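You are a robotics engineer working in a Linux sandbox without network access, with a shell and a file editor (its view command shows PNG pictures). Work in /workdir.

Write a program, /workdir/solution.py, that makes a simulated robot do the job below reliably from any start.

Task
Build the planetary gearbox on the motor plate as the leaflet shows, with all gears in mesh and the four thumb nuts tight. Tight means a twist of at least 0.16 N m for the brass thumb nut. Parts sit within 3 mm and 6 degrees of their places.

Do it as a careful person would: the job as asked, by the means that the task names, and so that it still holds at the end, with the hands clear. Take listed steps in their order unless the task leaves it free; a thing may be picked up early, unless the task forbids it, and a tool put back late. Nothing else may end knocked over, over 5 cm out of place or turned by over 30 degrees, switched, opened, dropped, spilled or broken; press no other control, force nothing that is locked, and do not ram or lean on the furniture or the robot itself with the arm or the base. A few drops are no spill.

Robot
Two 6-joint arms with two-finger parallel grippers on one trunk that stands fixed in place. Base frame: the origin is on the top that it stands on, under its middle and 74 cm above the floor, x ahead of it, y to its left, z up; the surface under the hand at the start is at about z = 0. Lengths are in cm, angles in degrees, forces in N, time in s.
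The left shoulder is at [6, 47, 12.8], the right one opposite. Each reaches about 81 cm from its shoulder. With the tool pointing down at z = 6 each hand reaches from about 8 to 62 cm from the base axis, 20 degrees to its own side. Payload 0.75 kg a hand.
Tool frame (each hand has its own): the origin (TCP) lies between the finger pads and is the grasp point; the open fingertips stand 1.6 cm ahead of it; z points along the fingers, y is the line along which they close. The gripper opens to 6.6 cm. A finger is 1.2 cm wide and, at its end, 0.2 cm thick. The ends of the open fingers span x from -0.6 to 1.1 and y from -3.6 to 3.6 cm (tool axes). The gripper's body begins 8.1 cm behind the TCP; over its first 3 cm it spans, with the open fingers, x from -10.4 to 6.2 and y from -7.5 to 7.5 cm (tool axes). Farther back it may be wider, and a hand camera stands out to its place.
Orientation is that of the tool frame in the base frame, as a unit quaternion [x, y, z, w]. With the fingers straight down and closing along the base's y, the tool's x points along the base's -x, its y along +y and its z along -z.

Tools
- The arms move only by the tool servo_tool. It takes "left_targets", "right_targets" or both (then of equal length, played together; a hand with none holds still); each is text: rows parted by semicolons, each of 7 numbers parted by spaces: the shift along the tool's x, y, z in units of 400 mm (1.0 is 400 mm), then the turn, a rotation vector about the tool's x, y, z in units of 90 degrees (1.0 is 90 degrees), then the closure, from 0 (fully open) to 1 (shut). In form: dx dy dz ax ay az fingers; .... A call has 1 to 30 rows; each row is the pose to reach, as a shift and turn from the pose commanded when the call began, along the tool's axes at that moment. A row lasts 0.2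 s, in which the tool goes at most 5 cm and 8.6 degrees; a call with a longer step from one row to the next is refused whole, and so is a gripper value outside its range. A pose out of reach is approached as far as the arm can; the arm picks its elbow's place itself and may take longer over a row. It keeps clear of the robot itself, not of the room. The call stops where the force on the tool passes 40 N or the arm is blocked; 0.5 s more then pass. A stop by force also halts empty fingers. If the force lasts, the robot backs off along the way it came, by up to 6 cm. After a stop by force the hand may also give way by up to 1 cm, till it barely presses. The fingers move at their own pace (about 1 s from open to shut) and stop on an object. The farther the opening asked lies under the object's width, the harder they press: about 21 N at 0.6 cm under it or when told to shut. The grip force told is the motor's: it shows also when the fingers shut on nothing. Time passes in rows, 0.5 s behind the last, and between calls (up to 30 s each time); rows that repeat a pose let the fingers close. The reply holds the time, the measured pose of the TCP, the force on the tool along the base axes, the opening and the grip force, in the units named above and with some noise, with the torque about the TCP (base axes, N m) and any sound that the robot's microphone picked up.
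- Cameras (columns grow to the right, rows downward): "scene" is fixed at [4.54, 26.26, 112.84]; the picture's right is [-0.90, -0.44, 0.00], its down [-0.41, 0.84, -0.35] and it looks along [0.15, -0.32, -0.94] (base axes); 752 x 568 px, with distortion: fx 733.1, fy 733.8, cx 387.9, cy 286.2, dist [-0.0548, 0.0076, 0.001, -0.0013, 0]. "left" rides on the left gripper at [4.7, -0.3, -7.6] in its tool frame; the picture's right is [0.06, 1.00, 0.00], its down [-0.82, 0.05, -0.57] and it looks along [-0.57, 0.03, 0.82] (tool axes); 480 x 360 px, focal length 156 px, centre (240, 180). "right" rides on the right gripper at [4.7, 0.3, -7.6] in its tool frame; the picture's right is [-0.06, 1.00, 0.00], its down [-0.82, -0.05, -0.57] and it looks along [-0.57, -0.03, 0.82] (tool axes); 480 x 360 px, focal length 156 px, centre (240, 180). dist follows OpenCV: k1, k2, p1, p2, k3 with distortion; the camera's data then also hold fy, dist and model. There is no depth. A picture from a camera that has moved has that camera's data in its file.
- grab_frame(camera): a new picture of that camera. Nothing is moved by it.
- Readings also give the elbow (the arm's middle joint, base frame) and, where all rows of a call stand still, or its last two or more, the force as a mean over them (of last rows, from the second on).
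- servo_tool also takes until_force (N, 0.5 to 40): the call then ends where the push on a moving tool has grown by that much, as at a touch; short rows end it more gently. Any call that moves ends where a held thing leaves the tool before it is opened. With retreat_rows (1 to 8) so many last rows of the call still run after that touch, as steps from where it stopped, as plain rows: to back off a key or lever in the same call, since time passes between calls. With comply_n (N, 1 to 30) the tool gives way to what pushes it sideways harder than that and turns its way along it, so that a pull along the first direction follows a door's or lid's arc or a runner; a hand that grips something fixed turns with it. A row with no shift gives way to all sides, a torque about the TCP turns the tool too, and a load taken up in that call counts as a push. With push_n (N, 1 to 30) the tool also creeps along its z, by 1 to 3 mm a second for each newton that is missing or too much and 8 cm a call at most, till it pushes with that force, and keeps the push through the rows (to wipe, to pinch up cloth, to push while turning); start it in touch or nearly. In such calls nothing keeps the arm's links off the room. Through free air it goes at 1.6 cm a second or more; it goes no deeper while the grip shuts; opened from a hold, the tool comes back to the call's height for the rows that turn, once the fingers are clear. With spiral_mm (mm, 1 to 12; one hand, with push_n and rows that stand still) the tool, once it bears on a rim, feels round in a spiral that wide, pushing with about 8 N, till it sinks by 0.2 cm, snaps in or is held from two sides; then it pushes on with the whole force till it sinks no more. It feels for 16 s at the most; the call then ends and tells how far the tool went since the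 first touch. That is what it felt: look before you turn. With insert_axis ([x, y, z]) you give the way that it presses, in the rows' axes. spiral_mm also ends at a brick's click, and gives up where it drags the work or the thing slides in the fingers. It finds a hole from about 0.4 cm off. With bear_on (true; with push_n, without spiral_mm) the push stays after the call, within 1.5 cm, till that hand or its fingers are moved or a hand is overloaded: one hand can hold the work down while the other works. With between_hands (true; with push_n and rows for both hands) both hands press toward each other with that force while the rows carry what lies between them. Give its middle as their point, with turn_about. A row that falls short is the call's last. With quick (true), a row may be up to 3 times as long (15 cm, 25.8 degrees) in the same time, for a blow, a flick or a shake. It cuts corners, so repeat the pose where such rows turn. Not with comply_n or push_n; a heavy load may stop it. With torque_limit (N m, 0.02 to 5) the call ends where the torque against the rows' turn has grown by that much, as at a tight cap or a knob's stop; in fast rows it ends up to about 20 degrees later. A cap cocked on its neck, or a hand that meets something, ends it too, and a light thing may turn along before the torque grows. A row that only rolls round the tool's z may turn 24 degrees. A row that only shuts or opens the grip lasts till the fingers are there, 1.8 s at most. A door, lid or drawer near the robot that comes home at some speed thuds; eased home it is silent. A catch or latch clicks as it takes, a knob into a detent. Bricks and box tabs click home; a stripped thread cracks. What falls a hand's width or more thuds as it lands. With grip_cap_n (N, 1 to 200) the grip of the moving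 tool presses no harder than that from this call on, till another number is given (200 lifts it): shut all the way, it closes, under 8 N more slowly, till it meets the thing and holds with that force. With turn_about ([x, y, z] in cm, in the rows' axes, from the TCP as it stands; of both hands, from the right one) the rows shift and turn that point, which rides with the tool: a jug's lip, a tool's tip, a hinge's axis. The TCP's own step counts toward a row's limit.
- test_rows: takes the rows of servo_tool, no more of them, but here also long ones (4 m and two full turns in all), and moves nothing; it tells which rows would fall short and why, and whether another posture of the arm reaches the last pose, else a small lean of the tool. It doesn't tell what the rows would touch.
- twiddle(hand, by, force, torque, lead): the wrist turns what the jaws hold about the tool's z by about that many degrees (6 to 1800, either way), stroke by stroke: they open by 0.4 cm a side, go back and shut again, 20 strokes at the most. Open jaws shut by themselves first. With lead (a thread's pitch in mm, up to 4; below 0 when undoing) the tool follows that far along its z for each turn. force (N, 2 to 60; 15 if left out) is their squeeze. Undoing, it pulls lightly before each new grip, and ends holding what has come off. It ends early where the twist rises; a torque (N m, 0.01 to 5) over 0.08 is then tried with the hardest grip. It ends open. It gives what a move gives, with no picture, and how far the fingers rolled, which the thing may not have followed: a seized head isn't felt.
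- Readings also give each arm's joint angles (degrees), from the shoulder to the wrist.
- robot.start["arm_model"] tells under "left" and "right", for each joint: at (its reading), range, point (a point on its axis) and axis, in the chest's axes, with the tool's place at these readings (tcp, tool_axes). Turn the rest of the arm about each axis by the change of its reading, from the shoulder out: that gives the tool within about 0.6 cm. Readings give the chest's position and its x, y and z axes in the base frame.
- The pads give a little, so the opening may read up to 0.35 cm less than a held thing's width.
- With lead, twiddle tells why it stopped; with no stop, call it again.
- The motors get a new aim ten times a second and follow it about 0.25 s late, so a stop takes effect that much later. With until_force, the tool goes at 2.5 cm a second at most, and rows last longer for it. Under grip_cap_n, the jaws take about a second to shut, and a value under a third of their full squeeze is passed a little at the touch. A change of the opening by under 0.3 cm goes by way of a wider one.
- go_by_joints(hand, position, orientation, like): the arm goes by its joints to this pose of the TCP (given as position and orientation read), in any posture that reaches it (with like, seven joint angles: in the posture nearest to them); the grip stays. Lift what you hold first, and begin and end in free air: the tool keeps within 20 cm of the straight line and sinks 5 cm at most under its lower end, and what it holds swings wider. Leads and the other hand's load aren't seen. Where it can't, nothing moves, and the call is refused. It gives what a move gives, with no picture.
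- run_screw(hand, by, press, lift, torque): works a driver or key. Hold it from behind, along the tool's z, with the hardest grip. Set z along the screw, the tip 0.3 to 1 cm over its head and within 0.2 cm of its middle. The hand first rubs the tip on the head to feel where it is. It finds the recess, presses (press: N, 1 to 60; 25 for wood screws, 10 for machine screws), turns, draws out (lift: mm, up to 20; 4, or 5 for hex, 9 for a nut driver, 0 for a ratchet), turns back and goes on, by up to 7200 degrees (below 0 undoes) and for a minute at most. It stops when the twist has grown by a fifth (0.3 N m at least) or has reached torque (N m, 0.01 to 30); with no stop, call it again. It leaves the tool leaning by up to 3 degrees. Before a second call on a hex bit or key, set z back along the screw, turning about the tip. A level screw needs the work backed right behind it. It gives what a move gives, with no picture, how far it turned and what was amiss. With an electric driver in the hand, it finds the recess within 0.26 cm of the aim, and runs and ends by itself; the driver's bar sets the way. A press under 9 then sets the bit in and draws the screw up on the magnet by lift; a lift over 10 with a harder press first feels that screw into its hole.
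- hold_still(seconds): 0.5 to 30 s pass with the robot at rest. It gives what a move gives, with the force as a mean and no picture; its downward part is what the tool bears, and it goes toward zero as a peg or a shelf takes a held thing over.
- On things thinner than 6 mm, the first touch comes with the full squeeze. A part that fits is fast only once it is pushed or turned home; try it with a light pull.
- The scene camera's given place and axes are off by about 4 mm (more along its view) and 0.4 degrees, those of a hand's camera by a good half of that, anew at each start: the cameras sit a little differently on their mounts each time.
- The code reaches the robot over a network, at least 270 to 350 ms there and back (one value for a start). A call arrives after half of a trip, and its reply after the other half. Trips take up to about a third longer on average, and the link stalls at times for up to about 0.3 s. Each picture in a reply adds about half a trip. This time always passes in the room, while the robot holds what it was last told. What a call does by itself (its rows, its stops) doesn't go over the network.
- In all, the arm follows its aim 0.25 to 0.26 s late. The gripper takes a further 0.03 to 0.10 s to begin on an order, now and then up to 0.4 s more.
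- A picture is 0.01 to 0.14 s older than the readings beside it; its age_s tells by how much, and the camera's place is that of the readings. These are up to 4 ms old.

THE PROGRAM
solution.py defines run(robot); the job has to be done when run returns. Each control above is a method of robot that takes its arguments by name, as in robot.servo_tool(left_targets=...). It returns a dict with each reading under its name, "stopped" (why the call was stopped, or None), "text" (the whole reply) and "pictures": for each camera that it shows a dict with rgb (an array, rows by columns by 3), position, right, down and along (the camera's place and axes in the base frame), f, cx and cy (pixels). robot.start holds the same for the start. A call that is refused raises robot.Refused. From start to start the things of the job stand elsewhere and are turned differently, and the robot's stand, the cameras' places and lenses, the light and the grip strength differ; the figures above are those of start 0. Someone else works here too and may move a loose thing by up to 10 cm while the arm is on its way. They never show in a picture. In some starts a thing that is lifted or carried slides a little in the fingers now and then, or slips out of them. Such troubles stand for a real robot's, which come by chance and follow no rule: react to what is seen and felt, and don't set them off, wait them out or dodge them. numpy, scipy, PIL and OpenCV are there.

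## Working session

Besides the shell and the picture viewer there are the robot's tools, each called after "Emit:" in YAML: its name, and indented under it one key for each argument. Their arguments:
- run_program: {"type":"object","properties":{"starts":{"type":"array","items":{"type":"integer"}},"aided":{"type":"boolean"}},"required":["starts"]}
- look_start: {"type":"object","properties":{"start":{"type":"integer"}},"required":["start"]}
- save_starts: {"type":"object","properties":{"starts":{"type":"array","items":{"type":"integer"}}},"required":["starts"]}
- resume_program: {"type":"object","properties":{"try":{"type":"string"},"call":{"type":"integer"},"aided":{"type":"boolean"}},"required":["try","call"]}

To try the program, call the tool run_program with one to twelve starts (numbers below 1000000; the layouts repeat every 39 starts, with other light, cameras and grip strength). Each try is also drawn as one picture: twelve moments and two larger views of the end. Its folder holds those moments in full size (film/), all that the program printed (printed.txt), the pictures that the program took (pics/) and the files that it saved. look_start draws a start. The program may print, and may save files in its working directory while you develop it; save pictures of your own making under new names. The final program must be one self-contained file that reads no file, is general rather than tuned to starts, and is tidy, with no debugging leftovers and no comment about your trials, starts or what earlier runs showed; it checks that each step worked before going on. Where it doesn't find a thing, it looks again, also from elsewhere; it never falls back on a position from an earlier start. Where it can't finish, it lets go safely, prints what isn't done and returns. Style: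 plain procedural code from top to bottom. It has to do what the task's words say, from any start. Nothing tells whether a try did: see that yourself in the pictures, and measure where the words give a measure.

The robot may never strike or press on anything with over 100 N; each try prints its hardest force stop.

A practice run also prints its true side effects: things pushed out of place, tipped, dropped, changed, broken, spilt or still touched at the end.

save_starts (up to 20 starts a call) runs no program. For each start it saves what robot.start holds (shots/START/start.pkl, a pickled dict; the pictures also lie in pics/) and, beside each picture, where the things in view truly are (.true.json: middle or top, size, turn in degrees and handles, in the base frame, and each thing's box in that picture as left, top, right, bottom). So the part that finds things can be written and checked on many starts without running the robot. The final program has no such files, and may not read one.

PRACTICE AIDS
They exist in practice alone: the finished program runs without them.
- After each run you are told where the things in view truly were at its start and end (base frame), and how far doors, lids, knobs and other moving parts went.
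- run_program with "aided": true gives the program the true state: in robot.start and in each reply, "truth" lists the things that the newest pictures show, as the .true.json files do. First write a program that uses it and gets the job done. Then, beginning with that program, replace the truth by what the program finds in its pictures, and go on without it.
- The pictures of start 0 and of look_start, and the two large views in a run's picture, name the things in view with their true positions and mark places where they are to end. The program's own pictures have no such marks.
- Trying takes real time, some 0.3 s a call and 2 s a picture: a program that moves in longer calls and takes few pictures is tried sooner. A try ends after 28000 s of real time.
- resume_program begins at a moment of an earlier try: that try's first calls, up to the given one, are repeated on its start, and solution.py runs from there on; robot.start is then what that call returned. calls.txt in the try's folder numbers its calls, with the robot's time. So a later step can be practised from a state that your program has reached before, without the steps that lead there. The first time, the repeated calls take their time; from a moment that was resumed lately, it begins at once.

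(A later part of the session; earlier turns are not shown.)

Emit:
run_program:
  starts: [165,166,167,168,169,170,171,172,173,174,175,176]

```text
start 165: the program ran to its end; ended at 1260 s after 614 calls; force stops 0; side effects: none; picture: runs/049_start165/film.png
truly, at the start (base frame, cm): sun gear middle [47.4, -8.3, 1.7], turned -10.0 degrees; planet bearing middle [22.6, -7.7, 0.6], turned 107.0 degrees; planet gear middle [16.4, -12.1, 1.2], turned 117.0 degrees; pin spacer middle [37.5, -24.2, 1.3], turned 135.0 degrees; planet bearing middle [36.6, -38.6, 0.6], turned -54.0 degrees; planet gear middle [5.6, -20.5, 1.2], turned -110.0 degrees; pin spacer middle [15.8, 3.7, 1.3], turned -3.0 degrees; planet bearing middle [47.2, 1.7, 0.6], turned 178.0 degrees; planet gear middle [42.7, -16.2, 1.2], turned -89.0 degrees; pin spacer middle [41.6, -27.0, 1.3], turned 115.0 degrees; planet bearing middle [26.8, -17.0, 0.6], turned 98.0 degrees; planet gear middle [22.5, -29.5, 1.2], turned 122.0 degrees; pin spacer middle [33.4, -14.3, 1.3], turned -68.0 degrees; ring gear middle [17.4, 21.2, 1.2], turned 167.0 degrees; cross brace middle [42.6, 21.6, 0.5], turned -97.0 degrees; brass thumb nut middle [14.8, 37.0, 0.9], turned -46.0 degrees
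truly, at the end (base frame, cm): sun gear middle [33.5, 0.0, 7.6], turned 40.0 degrees; planet gear middle [30.8, 2.6, 7.1], turned 130.0 degrees; planet gear middle [30.9, -2.7, 7.1], turned -160.0 degrees; planet gear middle [36.1, 2.7, 7.1], turned -99.0 degrees; planet gear middle [36.2, -2.6, 7.1], turned 71.0 degrees; ring gear middle [33.5, 0.1, 7.0], turned 161.0 degrees; cross brace middle [33.5, 0.1, 10.2], turned -135.0 degrees; brass thumb nut middle [36.2, -2.6, 11.5], turned -30.0 degrees; brass thumb nut middle [36.2, 2.7, 11.5], turned 57.0 degrees; brass thumb nut middle [30.8, -2.6, 11.5], turned -45.0 degrees; brass thumb nut middle [30.8, 2.7, 11.5], turned -91.0 degrees; clamp nut middle [27.0, -54.0, 8.4], turned -90.0 degrees; fan guard middle [27.0, -62.0, 6.2], turned -90.0 degrees; cooling fan middle [27.0, -62.0, 5.9], turned -90.0 degrees; burnt stepper driver middle [23.5, -44.5, 1.2], turned -76.0 degrees; fan deck middle [27.0, -62.0, 4.8], turned -90.0 degrees
The gearbox is built and its four nuts are tight.

start 166: the program ran to its end; ended at 1242 s after 614 calls; force stops 0; side effects: none; picture: runs/049_start166/film.png
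truly, at the start (base frame, cm): sun gear middle [40.5, -35.1, 1.7], turned -33.0 degrees; planet bearing middle [14.2, -29.6, 0.6], turned -120.0 degrees; planet gear middle [17.1, -10.8, 1.2], turned -86.0 degrees; pin spacer middle [15.7, -33.7, 1.3], turned -37.0 degrees; planet bearing middle [19.2, -3.2, 0.6], turned -26.0 degrees; planet gear middle [25.8, -46.2, 1.2], turned -175.0 degrees; pin spacer middle [47.1, -38.2, 1.3], turned -157.0 degrees; planet bearing middle [34.2, -44.8, 0.6], turned 106.0 degrees; planet gear middle [39.6, -26.9, 1.2], turned -129.0 degrees; pin spacer middle [31.8, -35.6, 1.3], turned -6.0 degrees; planet bearing middle [23.1, -23.0, 0.6], turned 139.0 degrees; planet gear middle [48.7, -16.9, 1.2], turned 52.0 degrees; pin spacer middle [31.0, -23.2, 1.3], turned -132.0 degrees; ring gear middle [52.5, 24.9, 1.2], turned -173.0 degrees; cross brace middle [35.6, 7.5, 0.5], turned 75.0 degrees; brass thumb nut middle [25.7, 4.4, 0.9], turned -145.0 degrees
truly, at the end (base frame, cm): sun gear middle [33.5, -10.0, 7.6], turned 38.0 degrees; planet gear middle [36.1, -7.4, 7.1], turned -118.0 degrees; planet gear middle [30.9, -7.4, 7.1], turned -52.0 degrees; planet gear middle [30.9, -12.6, 7.1], turned -121.0 degrees; planet gear middle [36.1, -12.6, 7.1], turned 52.0 degrees; ring gear middle [33.4, -9.9, 7.0], turned 145.0 degrees; cross brace middle [33.5, -10.1, 10.2], turned -45.0 degrees; brass thumb nut middle [30.8, -12.7, 11.5], turned -165.0 degrees; brass thumb nut middle [30.8, -7.3, 11.5], turned -7.0 degrees; brass thumb nut middle [36.2, -12.7, 11.5], turned -163.0 degrees; brass thumb nut middle [36.2, -7.3, 11.5], turned 25.0 degrees; clamp nut middle [27.0, -64.0, 8.4], turned -90.0 degrees; burnt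 stepper driver middle [23.5, -54.5, 1.2], turned -76.0 degrees; gear motor middle [23.5, 44.0, 0.9], turned -70.0 degrees; teal kit box right lid wing middle [30.7, 54.6, 0.2], turned to 0.0 degrees (shut 90.0, open 0.0); teal kit box right back ear middle [22.0, 53.6, 0.2], turned to 0.0 degrees (shut 90.0, open 0.0)
truly, parts that move: teal kit box right lid wing turns from 90 (shut) to 0 (open) degrees: 0 at the start, 0 to 0 on the way, 0 at the end; teal kit box right back ear turns from 90 (shut) to 0 (open) degrees: 0 at the start, 0 to 0 on the way, 0 at the end
The gearbox is built and its four nuts are tight.

start 167: the program ran to its end; ended at 1209 s after 595 calls; force stops 0; side effects: none; picture: runs/049_start167/film.png
truly, at the start (base frame, cm): sun gear middle [40.0, 3.4, 1.7], turned 16.0 degrees; planet bearing middle [22.0, -16.4, 0.6], turned 168.0 degrees; planet gear middle [0.5, -14.9, 1.2], turned -137.0 degrees; pin spacer middle [45.6, -27.6, 1.3], turned 110.0 degrees; planet bearing middle [13.8, -29.6, 0.6], turned -136.0 degrees; planet gear middle [14.8, 11.9, 1.2], turned 47.0 degrees; pin spacer middle [47.7, -24.5, 1.3], turned -172.0 degrees; planet bearing middle [6.8, 12.1, 0.6], turned 166.0 degrees; planet gear middle [39.6, -31.9, 1.2], turned -45.0 degrees; pin spacer middle [32.3, -5.1, 1.3], turned 1.0 degrees; planet bearing middle [8.7, -3.3, 0.6], turned -172.0 degrees; planet gear middle [41.1, 16.5, 1.2], turned -108.0 degrees; pin spacer middle [36.8, -1.4, 1.3], turned -112.0 degrees; ring gear middle [29.1, 32.2, 1.2], turned -86.0 degrees; cross brace middle [46.8, 48.9, 0.5], turned 150.0 degrees; brass thumb nut middle [26.1, 53.5, 0.9], turned 78.0 degrees
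truly, at the end (base frame, cm): sun gear middle [28.5, 10.0, 7.6], turned -22.0 degrees; planet gear middle [31.1, 12.7, 7.1], turned -118.0 degrees; pin spacer middle [31.1, 12.7, 8.4], turned 144.0 degrees; planet gear middle [31.1, 7.4, 7.1], turned 69.0 degrees; planet gear middle [25.9, 7.4, 7.1], turned -22.0 degrees; planet gear middle [25.8, 12.6, 7.1], turned -168.0 degrees; ring gear middle [28.4, 10.0, 7.0], turned -125.0 degrees; cross brace middle [28.5, 10.0, 10.2], turned 45.0 degrees; brass thumb nut middle [25.8, 12.7, 11.5], turned 16.0 degrees; brass thumb nut middle [25.8, 7.4, 11.5], turned 52.0 degrees; brass thumb nut middle [31.1, 12.7, 11.5], turned -71.0 degrees; brass thumb nut middle [31.1, 7.4, 11.5], turned -38.0 degrees; clamp nut middle [22.0, -44.0, 8.4], turned -90.0 degrees; fan guard middle [22.0, -52.0, 6.2], turned -90.0 degrees; cooling fan middle [22.0, -52.0, 5.9], turned -90.0 degrees; clamp nut middle [22.0, -60.0, 8.4], turned -90.0 degrees
The gearbox is built and its four nuts are tight.

start 168: the program ran to its end; ended at 1358 s after 651 calls; force stops 0; side effects: none; picture: runs/049_start168/film.png
truly, at the start (base frame, cm): sun gear middle [45.7, -13.7, 1.7], turned 161.0 degrees; planet bearing middle [19.7, -4.5, 0.6], turned -104.0 degrees; planet gear middle [36.0, -50.4, 1.2], turned 20.0 degrees; pin spacer middle [50.2, -43.9, 1.3], turned -97.0 degrees; planet bearing middle [47.5, -21.6, 0.6], turned 112.0 degrees; planet gear middle [46.7, -32.2, 1.2], turned -27.0 degrees; pin spacer middle [27.4, -23.6, 1.3], turned -156.0 degrees; planet bearing middle [20.0, -13.8, 0.6], turned -68.0 degrees; planet gear middle [41.7, 5.8, 1.2], turned -158.0 degrees; pin spacer middle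 [39.4, -20.8, 1.3], turned -167.0 degrees; planet bearing middle [21.0, -32.4, 0.6], turned 5.0 degrees; planet gear middle [37.9, -27.2, 1.2], turned -179.0 degrees; pin spacer middle [36.3, -34.1, 1.3], turned 85.0 degrees; ring gear middle [15.3, 6.3, 1.2], turned 175.0 degrees; cross brace middle [35.9, 20.1, 0.5], turned 61.0 degrees; brass thumb nut middle [12.5, 26.6, 0.9], turned -95.0 degrees
truly, at the end (base frame, cm): sun gear middle [33.5, -10.0, 7.6], turned 161.0 degrees; planet gear middle [36.1, -7.4, 7.1], turned 60.0 degrees; pin spacer middle [30.8, -12.6, 8.4], turned -115.0 degrees; planet gear middle [30.8, -7.4, 7.1], turned 111.0 degrees; planet gear middle [36.1, -12.6, 7.1], turned -112.0 degrees; pin spacer middle [36.2, -7.4, 8.4], turned 156.0 degrees; planet gear middle [30.9, -12.6, 7.1], turned 178.0 degrees; pin spacer middle [30.8, -7.3, 8.4], turned 130.0 degrees; ring gear middle [33.4, -10.0, 7.0], turned -155.0 degrees; cross brace middle [33.5, -10.0, 10.2], turned 45.0 degrees; brass thumb nut middle [30.8, -7.3, 11.5], turned -99.0 degrees; brass thumb nut middle [36.2, -12.7, 11.5], turned -131.0 degrees; brass thumb nut middle [30.8, -12.7, 11.5], turned -144.0 degrees; brass thumb nut middle [36.2, -7.3, 11.5], turned 30.0 degrees; clamp nut middle [27.0, -64.0, 8.4], turned -90.0 degrees; burnt stepper driver middle [23.5, -54.5, 1.2], turned -76.0 degrees
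The gearbox is built and its four nuts are tight.

start 169: the program ran to its end; ended at 1268 s after 616 calls; force stops 0; side effects: none; picture: runs/049_start169/film.png
truly, at the start (base frame, cm): sun gear middle [47.9, -0.6, 1.7], turned 106.0 degrees; planet bearing middle [41.6, -31.1, 0.6], turned -10.0 degrees; planet gear middle [46.2, -12.1, 1.2], turned 176.0 degrees; pin spacer middle [42.3, -23.4, 1.3], turned -34.0 degrees; planet bearing middle [28.9, -22.7, 0.6], turned -168.0 degrees; planet gear middle [8.6, -13.8, 1.2], turned 141.0 degrees; pin spacer middle [50.7, -18.5, 1.3], turned -119.0 degrees; planet bearing middle [45.1, -18.5, 0.6], turned 85.0 degrees; planet gear middle [27.8, -15.2, 1.2], turned -167.0 degrees; pin spacer middle [49.8, -27.0, 1.3], turned -100.0 degrees; planet bearing middle [23.9, -27.3, 0.6], turned -147.0 degrees; planet gear middle [46.8, 7.9, 1.2], turned 60.0 degrees; pin spacer middle [39.4, -17.7, 1.3], turned 145.0 degrees; ring gear middle [19.1, 13.2, 1.2], turned -11.0 degrees; cross brace middle [37.9, 24.8, 0.5], turned -60.0 degrees; brass thumb nut middle [3.1, 17.2, 0.9], turned -154.0 degrees
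truly, at the end (base frame, cm): sun gear middle [33.5, 0.0, 7.6], turned 63.0 degrees; planet gear middle [36.1, -2.6, 7.1], turned -107.0 degrees; planet gear middle [36.0, 2.7, 7.1], turned 106.0 degrees; planet gear middle [30.9, -2.6, 7.1], turned -178.0 degrees; planet gear middle [30.9, 2.6, 7.1], turned 76.0 degrees; ring gear middle [33.4, 0.0, 7.0], turned -18.0 degrees; cross brace middle [33.5, 0.0, 10.2], turned -135.0 degrees; brass thumb nut middle [30.8, -2.6, 11.5], turned -150.0 degrees; brass thumb nut middle [36.2, -2.6, 11.5], turned 126.0 degrees; brass thumb nut middle [36.2, 2.7, 11.5], turned -70.0 degrees; brass thumb nut middle [30.8, 2.7, 11.5], turned -123.0 degrees; clamp nut middle [27.0, -54.0, 8.4], turned -90.0 degrees; fan guard middle [27.0, -62.0, 6.2], turned -90.0 degrees; cooling fan middle [27.0, -62.0, 5.9], turned -90.0 degrees; burnt stepper driver middle [23.5, -44.5, 1.2], turned -76.0 degrees; fan deck middle [27.0, -62.0, 4.8], turned -90.0 degrees
The gearbox is built and its four nuts are tight.

start 170: the program ran to its end; ended at 1307 s after 635 calls; force stops 1, the hardest at 40 N; side effects: none; picture: runs/049_start170/film.png
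truly, at the start (base frame, cm): sun gear middle [29.4, -15.1, 1.7], turned -137.0 degrees; planet bearing middle [11.5, -29.6, 0.6], turned 154.0 degrees; planet gear middle [19.6, -17.9, 1.2], turned -122.0 degrees; pin spacer middle [16.8, -26.1, 1.3], turned -176.0 degrees; planet bearing middle [46.4, -33.3, 0.6], turned -105.0 degrees; planet gear middle [20.9, -35.8, 1.2], turned 98.0 degrees; pin spacer middle [28.8, -25.1, 1.3], turned 70.0 degrees; planet bearing middle [47.8, -20.1, 0.6], turned 147.0 degrees; planet gear middle [15.5, -2.8, 1.2], turned -134.0 degrees; pin spacer middle [44.9, -1.1, 1.3], turned -32.0 degrees; planet bearing middle [23.8, 4.6, 0.6], turned 99.0 degrees; planet gear middle [37.0, -15.1, 1.2], turned -104.0 degrees; pin spacer middle [31.7, -21.1, 1.3], turned 6.0 degrees; ring gear middle [21.0, 21.1, 1.2], turned 8.0 degrees; cross brace middle [40.8, 17.9, 0.5], turned -110.0 degrees; brass thumb nut middle [33.5, 28.5, 0.9], turned -101.0 degrees
truly, at the end (base frame, cm): sun gear middle [33.5, 0.0, 7.6], turned -97.0 degrees; planet gear middle [30.9, -2.6, 7.1], turned -129.0 degrees; planet gear middle [36.1, 2.7, 7.1], turned 12.0 degrees; planet gear middle [30.9, 2.6, 7.1], turned -100.0 degrees; planet gear middle [36.2, -2.6, 7.1], turned -16.0 degrees; ring gear middle [33.5, 0.1, 7.0], turned -8.0 degrees; cross brace middle [33.5, 0.0, 10.2], turned -135.0 degrees; brass thumb nut middle [30.8, -2.6, 11.5], turned -125.0 degrees; brass thumb nut middle [36.2, -2.6, 11.5], turned -99.0 degrees; brass thumb nut middle [36.2, 2.7, 11.5], turned 44.0 degrees; brass thumb nut middle [30.8, 2.7, 11.5], turned 100.0 degrees; clamp nut middle [27.0, -54.0, 8.4], turned -90.0 degrees; fan guard middle [27.0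, -62.0, 6.2], turned -90.0 degrees; cooling fan middle [27.0, -62.0, 5.9], turned -90.0 degrees; burnt stepper driver middle [24.0, -44.6, 1.2], turned -77.0 degrees; fan deck middle [27.0, -62.0, 4.8], turned -90.0 degrees
The gearbox is built and its four nuts are tight.

start 171: the program ran to its end; ended at 1513 s after 744 calls; force stops 0; side effects: none; picture: runs/049_start171/film.png
truly, at the start (base frame, cm): sun gear middle [40.3, -14.5, 1.7], turned 46.0 degrees; planet bearing middle [47.8, 15.8, 0.6], turned 72.0 degrees; planet gear middle [6.2, 17.1, 1.2], turned 147.0 degrees; pin spacer middle [37.4, -2.1, 1.3], turned 108.0 degrees; planet bearing middle [48.3, 21.3, 0.6], turned -110.0 degrees; planet gear middle [17.7, 23.9, 1.2], turned 33.0 degrees; pin spacer middle [41.7, -1.7, 1.3], turned 142.0 degrees; planet bearing middle [17.3, -6.5, 0.6], turned 27.0 degrees; planet gear middle [17.7, 13.9, 1.2], turned 120.0 degrees; pin spacer middle [39.6, 14.5, 1.3], turned -17.0 degrees; planet bearing middle [45.0, 41.5, 0.6], turned 39.0 degrees; planet gear middle [57.4, -0.3, 1.2], turned 50.0 degrees; pin spacer middle [45.3, 29.2, 1.3], turned -132.0 degrees; ring gear middle [29.5, 51.5, 1.2], turned -78.0 degrees; cross brace middle [38.6, 69.9, 0.5], turned -136.0 degrees; brass thumb nut middle [15.8, 35.4, 0.9], turned -140.0 degrees
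truly, at the end (base frame, cm): sun gear middle [33.5, 30.0, 7.6], turned 167.0 degrees; planet gear middle [36.1, 32.7, 7.1], turned -106.0 degrees; pin spacer middle [36.2, 32.7, 8.4], turned 127.0 degrees; planet gear middle [30.8, 32.6, 7.1], turned 44.0 degrees; planet gear middle [36.2, 27.4, 7.1], turned 145.0 degrees; pin spacer middle [30.8, 32.7, 8.4], turned -6.0 degrees; planet gear middle [30.9, 27.3, 7.1], turned 55.0 degrees; ring gear middle [33.5, 30.0, 7.0], turned -105.0 degrees; cross brace middle [33.5, 30.0, 10.2], turned -135.0 degrees; brass thumb nut middle [30.8, 32.7, 11.5], turned -122.0 degrees; brass thumb nut middle [36.2, 32.7, 11.5], turned -47.0 degrees; brass thumb nut middle [36.2, 27.3, 11.5], turned -33.0 degrees; brass thumb nut middle [30.8, 27.3, 11.5], turned 11.0 degrees; clamp nut middle [27.0, -40.0, 8.4], turned -90.0 degrees; scrap tray middle [27.5, -55.5, 1.5], turned -94.0 degrees; fan guard middle [27.0, -32.0, 6.2], turned -90.0 degrees
truly, parts that move: teal kit box right back ear turns from 90 (shut) to 0 (open) degrees: 0 at the start, 0 to 0 on the way, 0 at the end; teal kit box right lid wing turns from 90 (shut) to 0 (open) degrees: 0 at the start, 0 to 0 on the way, 0 at the end; teal kit box right side turns from 90 (shut) to 0 (open) degrees: 0 at the start, 0 to 0 on the way, 0 at the end; teal kit box back wall turns from 90 (shut) to 0 (open) degrees: -0 at the start, -0 to -0 on the way, -0 at the end
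The gearbox is built and its four nuts are tight.

start 172: the program ran to its end; ended at 1195 s after 579 calls; force stops 0; side effects: none; picture: runs/049_start172/film.png
truly, at the start (base frame, cm): sun gear middle [41.2, -15.3, 1.7], turned -149.0 degrees; planet bearing middle [28.3, -28.0, 0.6], turned 140.0 degrees; planet gear middle [15.8, -35.9, 1.2], turned -78.0 degrees; pin spacer middle [32.5, -24.7, 1.3], turned 100.0 degrees; planet bearing middle [50.1, -35.1, 0.6], turned 115.0 degrees; planet gear middle [11.3, -2.2, 1.2], turned 77.0 degrees; pin spacer middle [51.1, -15.1, 1.3], turned -59.0 degrees; planet bearing middle [31.0, -44.5, 0.6], turned 24.0 degrees; planet gear middle [47.8, -5.5, 1.2], turned -155.0 degrees; pin spacer middle [49.5, -30.8, 1.3], turned -18.0 degrees; planet bearing middle [6.6, -18.0, 0.6], turned -11.0 degrees; planet gear middle [22.3, -12.8, 1.2], turned -37.0 degrees; pin spacer middle [37.8, -40.9, 1.3], turned -18.0 degrees; ring gear middle [7.6, 28.7, 1.2], turned 12.0 degrees; cross brace middle [24.7, 16.5, 0.5], turned 66.0 degrees; brass thumb nut middle [16.4, 6.2, 0.9], turned 66.0 degrees
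truly, at the end (base frame, cm): sun gear middle [33.5, 0.0, 7.6], turned -106.0 degrees; planet gear middle [36.1, -2.6, 7.1], turned 6.0 degrees; planet gear middle [30.8, 2.6, 7.1], turned -152.0 degrees; pin spacer middle [36.2, 2.7, 8.4], turned -16.0 degrees; planet gear middle [36.1, 2.7, 7.1], turned -162.0 degrees; planet gear middle [30.9, -2.6, 7.1], turned -45.0 degrees; ring gear middle [33.4, -0.1, 7.0], turned 24.0 degrees; cross brace middle [33.5, 0.0, 10.2], turned 45.0 degrees; brass thumb nut middle [30.8, 2.7, 11.5], turned 102.0 degrees; brass thumb nut middle [36.2, -2.7, 11.5], turned 92.0 degrees; brass thumb nut middle [30.8, -2.7, 11.5], turned -60.0 degrees; brass thumb nut middle [36.2, 2.7, 11.5], turned -100.0 degrees; clamp nut middle [27.0, -54.0, 8.4], turned -90.0 degrees; fan guard middle [27.0, -62.0, 6.2], turned -90.0 degrees; cooling fan middle [27.0, -62.0, 5.9], turned -90.0 degrees; burnt stepper driver middle [23.5, -44.5, 1.2], turned -76.0 degrees
The gearbox is built and its four nuts are tight.

start 173: the program ran to its end; ended at 1356 s after 673 calls; force stops 0; side effects: none; picture: runs/049_start173/film.png
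truly, at the start (base frame, cm): sun gear middle [37.3, -9.3, 1.7], turned 176.0 degrees; planet bearing middle [12.5, -17.6, 0.6], turned -151.0 degrees; planet gear middle [28.2, -8.7, 1.2], turned -113.0 degrees; pin spacer middle [23.8, 13.4, 1.3], turned -176.0 degrees; planet bearing middle [48.8, -4.4, 0.6], turned -62.0 degrees; planet gear middle [11.5, 2.1, 1.2], turned 137.0 degrees; pin spacer middle [45.7, 9.5, 1.3], turned -3.0 degrees; planet bearing middle [46.6, -11.2, 0.6], turned -43.0 degrees; planet gear middle [12.3, -7.7, 1.2], turned 109.0 degrees; pin spacer middle [40.4, -36.7, 1.3], turned 165.0 degrees; planet bearing middle [47.3, -32.5, 0.6], turned -151.0 degrees; planet gear middle [48.6, -18.7, 1.2], turned -11.0 degrees; pin spacer middle [42.1, -20.4, 1.3], turned 84.0 degrees; ring gear middle [29.3, 26.0, 1.2], turned -85.0 degrees; cross brace middle [45.4, 23.3, 0.5], turned -47.0 degrees; brass thumb nut middle [34.4, 41.1, 0.9], turned 166.0 degrees
truly, at the end (base frame, cm): sun gear middle [33.5, 5.0, 7.6], turned 151.0 degrees; planet gear middle [30.9, 2.4, 7.1], turned -95.0 degrees; pin spacer middle [36.1, 7.7, 8.4], turned 143.0 degrees; planet gear middle [36.1, 7.7, 7.1], turned -152.0 degrees; planet gear middle [30.8, 7.6, 7.1], turned 175.0 degrees; planet gear middle [36.2, 2.5, 7.1], turned 58.0 degrees; ring gear middle [33.5, 5.1, 7.0], turned -122.0 degrees; cross brace middle [33.5, 5.0, 10.2], turned -135.0 degrees; brass thumb nut middle [36.1, 7.7, 11.5], turned 83.0 degrees; brass thumb nut middle [30.8, 2.4, 11.5], turned 135.0 degrees; brass thumb nut middle [30.8, 7.7, 11.5], turned -62.0 degrees; brass thumb nut middle [36.2, 2.4, 11.5], turned -154.0 degrees; clamp nut middle [27.0, -49.0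, 8.4], turned -90.0 degrees; fan guard middle [27.0, -57.0, 6.2], turned -90.0 degrees; cooling fan middle [27.0, -57.0, 5.9], turned -90.0 degrees; fan deck middle [27.0, -57.0, 4.8], turned -90.0 degrees
The gearbox is built and its four nuts are tight.

start 174: the program ran to its end; ended at 1292 s after 644 calls; force stops 1, the hardest at 40 N; side effects: none; picture: runs/049_start174/film.png
truly, at the start (base frame, cm): sun gear middle [41.6, 5.8, 1.7], turned 1.0 degrees; planet bearing middle [19.5, -11.3, 0.6], turned 52.0 degrees; planet gear middle [17.9, -18.4, 1.2], turned 63.0 degrees; pin spacer middle [31.3, -20.7, 1.3], turned -137.0 degrees; planet bearing middle [6.7, -5.1, 0.6], turned -37.0 degrees; planet gear middle [16.8, 3.0, 1.2], turned 25.0 degrees; pin spacer middle [37.6, -24.1, 1.3], turned 113.0 degrees; planet bearing middle [14.8, -26.7, 0.6], turned -96.0 degrees; planet gear middle [42.6, -1.8, 1.2], turned 26.0 degrees; pin spacer middle [4.8, -9.3, 1.3], turned 120.0 degrees; planet bearing middle [30.8, -13.6, 0.6], turned -28.0 degrees; planet gear middle [41.0, -11.2, 1.2], turned -73.0 degrees; pin spacer middle [33.6, -30.5, 1.3], turned 144.0 degrees; ring gear middle [26.7, 21.8, 1.2], turned -151.0 degrees; cross brace middle [41.6, 48.3, 0.5], turned -162.0 degrees; brass thumb nut middle [12.8, 12.4, 0.9], turned 58.0 degrees
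truly, at the end (base frame, cm): sun gear middle [28.5, 5.0, 7.6], turned -24.0 degrees; planet gear middle [25.9, 2.4, 7.1], turned 40.0 degrees; planet gear middle [25.9, 7.6, 7.1], turned -30.0 degrees; planet gear middle [31.1, 7.7, 7.1], turned -57.0 degrees; pin spacer middle [31.2, 7.6, 8.4], turned 88.0 degrees; planet gear middle [31.2, 2.4, 7.1], turned 12.0 degrees; ring gear middle [28.5, 5.1, 7.0], turned -169.0 degrees; cross brace middle [28.5, 5.0, 10.2], turned -135.0 degrees; brass thumb nut middle [25.8, 7.7, 11.5], turned 97.0 degrees; brass thumb nut middle [25.8, 2.4, 11.5], turned -108.0 degrees; brass thumb nut middle [31.2, 2.4, 11.5], turned 59.0 degrees; brass thumb nut middle [31.1, 7.7, 11.5], turned -11.0 degrees; clamp nut middle [22.0, -49.0, 8.4], turned -90.0 degrees; fan guard middle [22.0, -57.0, 6.2], turned -90.0 degrees; cooling fan middle [22.0, -57.0, 5.9], turned -90.0 degrees; fan deck middle [22.0, -57.0, 4.8], turned -90.0 degrees
The gearbox is built and its four nuts are tight.

start 175: the program ran to its end; ended at 1409 s after 650 calls; force stops 0; side effects: none; picture: runs/049_start175/film.png
truly, at the start (base frame, cm): sun gear middle [24.6, -10.9, 1.7], turned -65.0 degrees; planet bearing middle [44.6, -31.1, 0.6], turned -88.0 degrees; planet gear middle [22.3, 15.4, 1.2], turned -170.0 degrees; pin spacer middle [27.6, -33.5, 1.3], turned 174.0 degrees; planet bearing middle [15.4, -24.6, 0.6], turned 76.0 degrees; planet gear middle [8.6, -9.7, 1.2], turned 29.0 degrees; pin spacer middle [10.5, -29.9, 1.3], turned -27.0 degrees; planet bearing middle [47.2, -21.1, 0.6], turned -32.0 degrees; planet gear middle [46.4, 16.4, 1.2], turned 109.0 degrees; pin spacer middle [53.5, -19.4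, 1.3], turned 0.0 degrees; planet bearing middle [33.1, -36.2, 0.6], turned 23.0 degrees; planet gear middle [45.4, -4.6, 1.2], turned -109.0 degrees; pin spacer middle [19.9, -4.8, 1.3], turned -171.0 degrees; ring gear middle [25.8, 28.5, 1.2], turned -91.0 degrees; cross brace middle [56.1, 34.6, 0.5], turned -156.0 degrees; brass thumb nut middle [36.2, 42.8, 0.9], turned 83.0 degrees
truly, at the end (base frame, cm): sun gear middle [33.5, 5.0, 7.6], turned -62.0 degrees; planet gear middle [30.9, 2.4, 7.1], turned 68.0 degrees; planet gear middle [36.1, 2.4, 7.1], turned 36.0 degrees; pin spacer middle [36.2, 7.7, 8.4], turned -18.0 degrees; planet gear middle [30.8, 7.6, 7.1], turned 100.0 degrees; planet gear middle [36.1, 7.7, 7.1], turned 167.0 degrees; ring gear middle [33.5, 4.9, 7.0], turned -122.0 degrees; cross brace middle [33.5, 5.0, 10.2], turned 45.0 degrees; brass thumb nut middle [30.8, 2.4, 11.5], turned 44.0 degrees; brass thumb nut middle [36.1, 7.7, 11.5], turned -160.0 degrees; brass thumb nut middle [36.2, 2.4, 11.5], turned -54.0 degrees; brass thumb nut middle [30.8, 7.7, 11.5], turned -134.0 degrees; clamp nut middle [27.0, -49.0, 8.4], turned -90.0 degrees; fan guard middle [27.0, -57.0, 6.2], turned -90.0 degrees; cooling fan middle [27.0, -57.0, 5.9], turned -90.0 degrees; fan deck middle [27.0, -57.0, 4.8], turned -90.0 degrees
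The gearbox is built and its four nuts are tight.

start 176: the program ran to its end; ended at 1225 s after 597 calls; force stops 0; side effects: none; picture: runs/049_start176/film.png
truly, at the start (base frame, cm): sun gear middle [41.6, -18.1, 1.7], turned 3.0 degrees; planet bearing middle [39.7, -24.2, 0.6], turned -165.0 degrees; planet gear middle [43.0, -2.5, 1.2], turned 134.0 degrees; pin spacer middle [12.1, -13.3, 1.3], turned -89.0 degrees; planet bearing middle [32.2, -27.2, 0.6], turned -72.0 degrees; planet gear middle [50.7, -32.6, 1.2], turned 43.0 degrees; pin spacer middle [25.0, -39.1, 1.3], turned -140.0 degrees; planet bearing middle [24.5, -26.6, 0.6], turned 101.0 degrees; planet gear middle [0.0, -28.2, 1.2], turned -33.0 degrees; pin spacer middle [33.9, -36.1, 1.3], turned -36.0 degrees; planet bearing middle [18.4, -24.0, 0.6], turned -15.0 degrees; planet gear middle [31.5, -16.0, 1.2], turned -140.0 degrees; pin spacer middle [5.0, -14.5, 1.3], turned 85.0 degrees; ring gear middle [22.7, 19.7, 1.2], turned -80.0 degrees; cross brace middle [40.3, 22.6, 0.5], turned -157.0 degrees; brass thumb nut middle [10.3, 6.0, 0.9], turned -179.0 degrees
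truly, at the end (base frame, cm): sun gear middle [28.5, 0.0, 7.6], turned 35.0 degrees; planet gear middle [31.1, 2.7, 7.1], turned 122.0 degrees; pin spacer middle [25.8, 2.7, 8.4], turned -106.0 degrees; planet gear middle [31.2, -2.6, 7.1], turned -85.0 degrees; pin spacer middle [31.1, -2.7, 8.4], turned -98.0 degrees; planet gear middle [25.9, 2.6, 7.1], turned -29.0 degrees; pin spacer middle [25.8, -2.7, 8.4], turned -1.0 degrees; planet gear middle [25.9, -2.7, 7.1], turned -157.0 degrees; ring gear middle [28.5, 0.1, 7.0], turned -101.0 degrees; cross brace middle [28.5, 0.0, 10.2], turned -135.0 degrees; brass thumb nut middle [25.8, -2.6, 11.5], turned 150.0 degrees; brass thumb nut middle [31.2, -2.6, 11.5], turned 100.0 degrees; brass thumb nut middle [25.8, 2.7, 11.5], turned -86.0 degrees; brass thumb nut middle [31.2, 2.7, 11.5], turned 65.0 degrees; clamp nut middle [22.0, -54.0, 8.4], turned -90.0 degrees; fan guard middle [22.0, -62.0, 6.2], turned -90.0 degrees
The gearbox is built and its four nuts are tight.
```

```bash
cd /workdir && ls runs/049_start170 runs/049_start170/film | head -40; cat runs/049_start170/printed.txt | tail -5; head -5 runs/049_start170/calls.txt | cut -c1-300; for s in 170 174; do echo == $s; grep -n -i "force\b.*stop\|stopped\|40 N" runs/049_start$s/calls.txt | cut -c1-260 | head -20; done
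```

```text
runs/049_start170:
calls.txt
film
film.png
pics
printed.txt
solution.py

runs/049_start170/film:
00_0s.png
01_50s.png
02_82s.png
03_141s.png
04_204s.png
05_318s.png
06_440s.png
07_642s.png
08_752s.png
09_936s.png
10_1095s.png
11_1307s.png
The gearbox is built and its four nuts are tight.
1 1.0 s go_by_joints
2 5.8 s servo_tool
3 6.9 s go_by_joints
4 10.0 s servo_tool
5 11.9 s servo_tool
== 170
== 174
```

View /workdir/runs/049_start170/film.png

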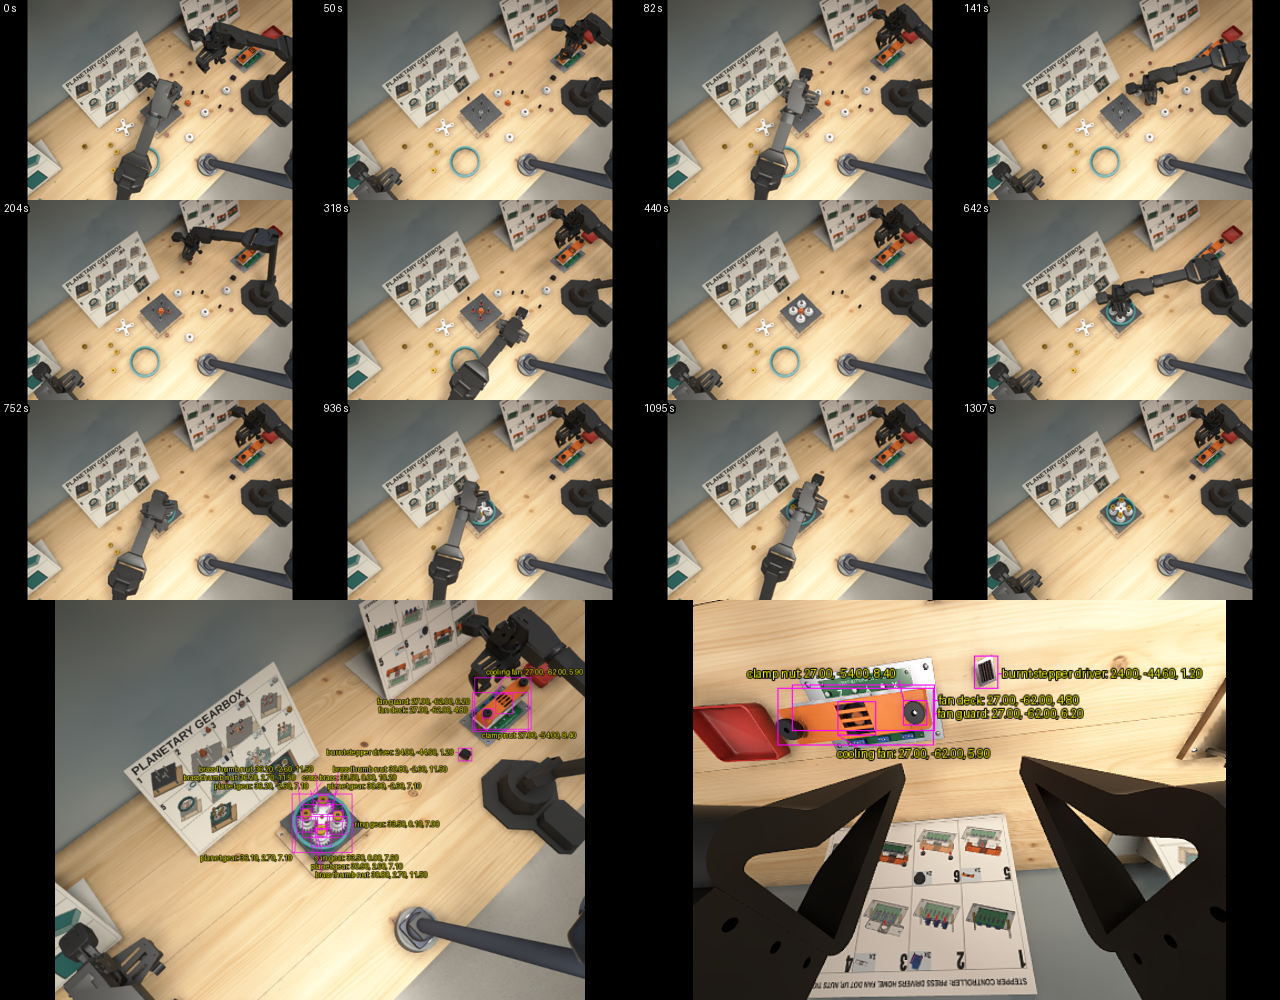

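```bash
cd /workdir && cat tools/replay.py | head -40; cat tools/fp.py; cat mk.sh; cat exp/full.py; cat tools/sm.sh; ls runs/049_start170/pics | wc -l; ls runs/049_start170/pics | head -8
```

```text
"""replays a dev run's replies to solution.py and reports the first call that differs"""
import sys,pickle,time,numpy as np,cv2
def num(v):
    return np.array(v.replace(';',' ').split(),float) if isinstance(v,str) and v[:1] in '-0123456789' else v
class Differs(BaseException): pass
for run in sys.argv[1:]:
    L=pickle.load(open('/workdir/runs/%s/log.pkl'%run,'rb')); G={}
    exec(compile(open('/workdir/solution.py').read(),'solution','exec'),G)
    class Robot:
        class Refused(Exception): pass
        start=L[0][2]; n=0
        def __getattr__(s,name):
            def f(**k):
                s.n+=1; nm,kk,r=L[s.n][:3]
                same=nm==name and set(k)==set(kk) and all((np.shape(num(k[a]))==np.shape(num(kk[a])) and np.allclose(num(k[a]),num(kk[a]),atol=2e-4)) if not isinstance(num(k[a]),str) else k[a]==kk[a] for a in k)
                if not same: raise Differs('call %d %s / %s'%(s.n,name,nm))
                r={a:b for a,b in r.items() if a!='truth'}
                if r.get('pictures'): r['pictures']={c:dict(p,rgb=cv2.imdecode(p['rgb'],1)) for c,p in r['pictures'].items()}
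                return r
            return f
    R=Robot(); t=time.time()
    try: G['run'](R); print(run,'same',R.n,'of',len(L)-1,round(time.time()-t))
    except Differs as e: print(run,'DIFFERS',e)
"""fp.py cols scale run n n n: pictures of a final-build run by file number"""
import sys, glob; sys.path.insert(0,'/workdir/tools')
from ds import *
ims=[];lab=[]
for n in sys.argv[4:]:
    for f in glob.glob(rd(sys.argv[3])+'/pics/%03d_*.png'%int(n)):
        im=cv2.imread(f)
        if im.shape[1]>480: im=cv2.resize(im,(480,362),interpolation=cv2.INTER_AREA)[:360]
        ims.append(im); lab.append(n)
mont(ims,'/workdir/view/a.png',int(sys.argv[1]),float(sys.argv[2]),lab)
#!/bin/bash
cd /workdir; cat src/[a-y]_*.py "$@" src/z_dev.py > solution.py; python -m py_compile solution.py

def main(robot):
    _run(robot)
#!/bin/bash
# short summary of a batch
for d in /workdir/runs/$1_*; do echo "== $(basename $d) $(grep -c seated $d/trace.txt) seated, $(grep ' t ' $d/trace.txt | tail -1) $(tail -1 $d/printed.txt | cut -c1-80)"; grep -E "LOST|NOT |SURVEY|Error|!! |RETRY|ASIDE|CAUGHT|SLID" $d/trace.txt | sed 's/servo_tool//; s/the commanded pose is now the measured one//' | cut -c1-${2:-130} | head -${3:-7}; done
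368
000_left.json
000_left.png
000_right.json
000_right.png
000_scene.json
000_scene.png
008_left.json
008_left.png
```

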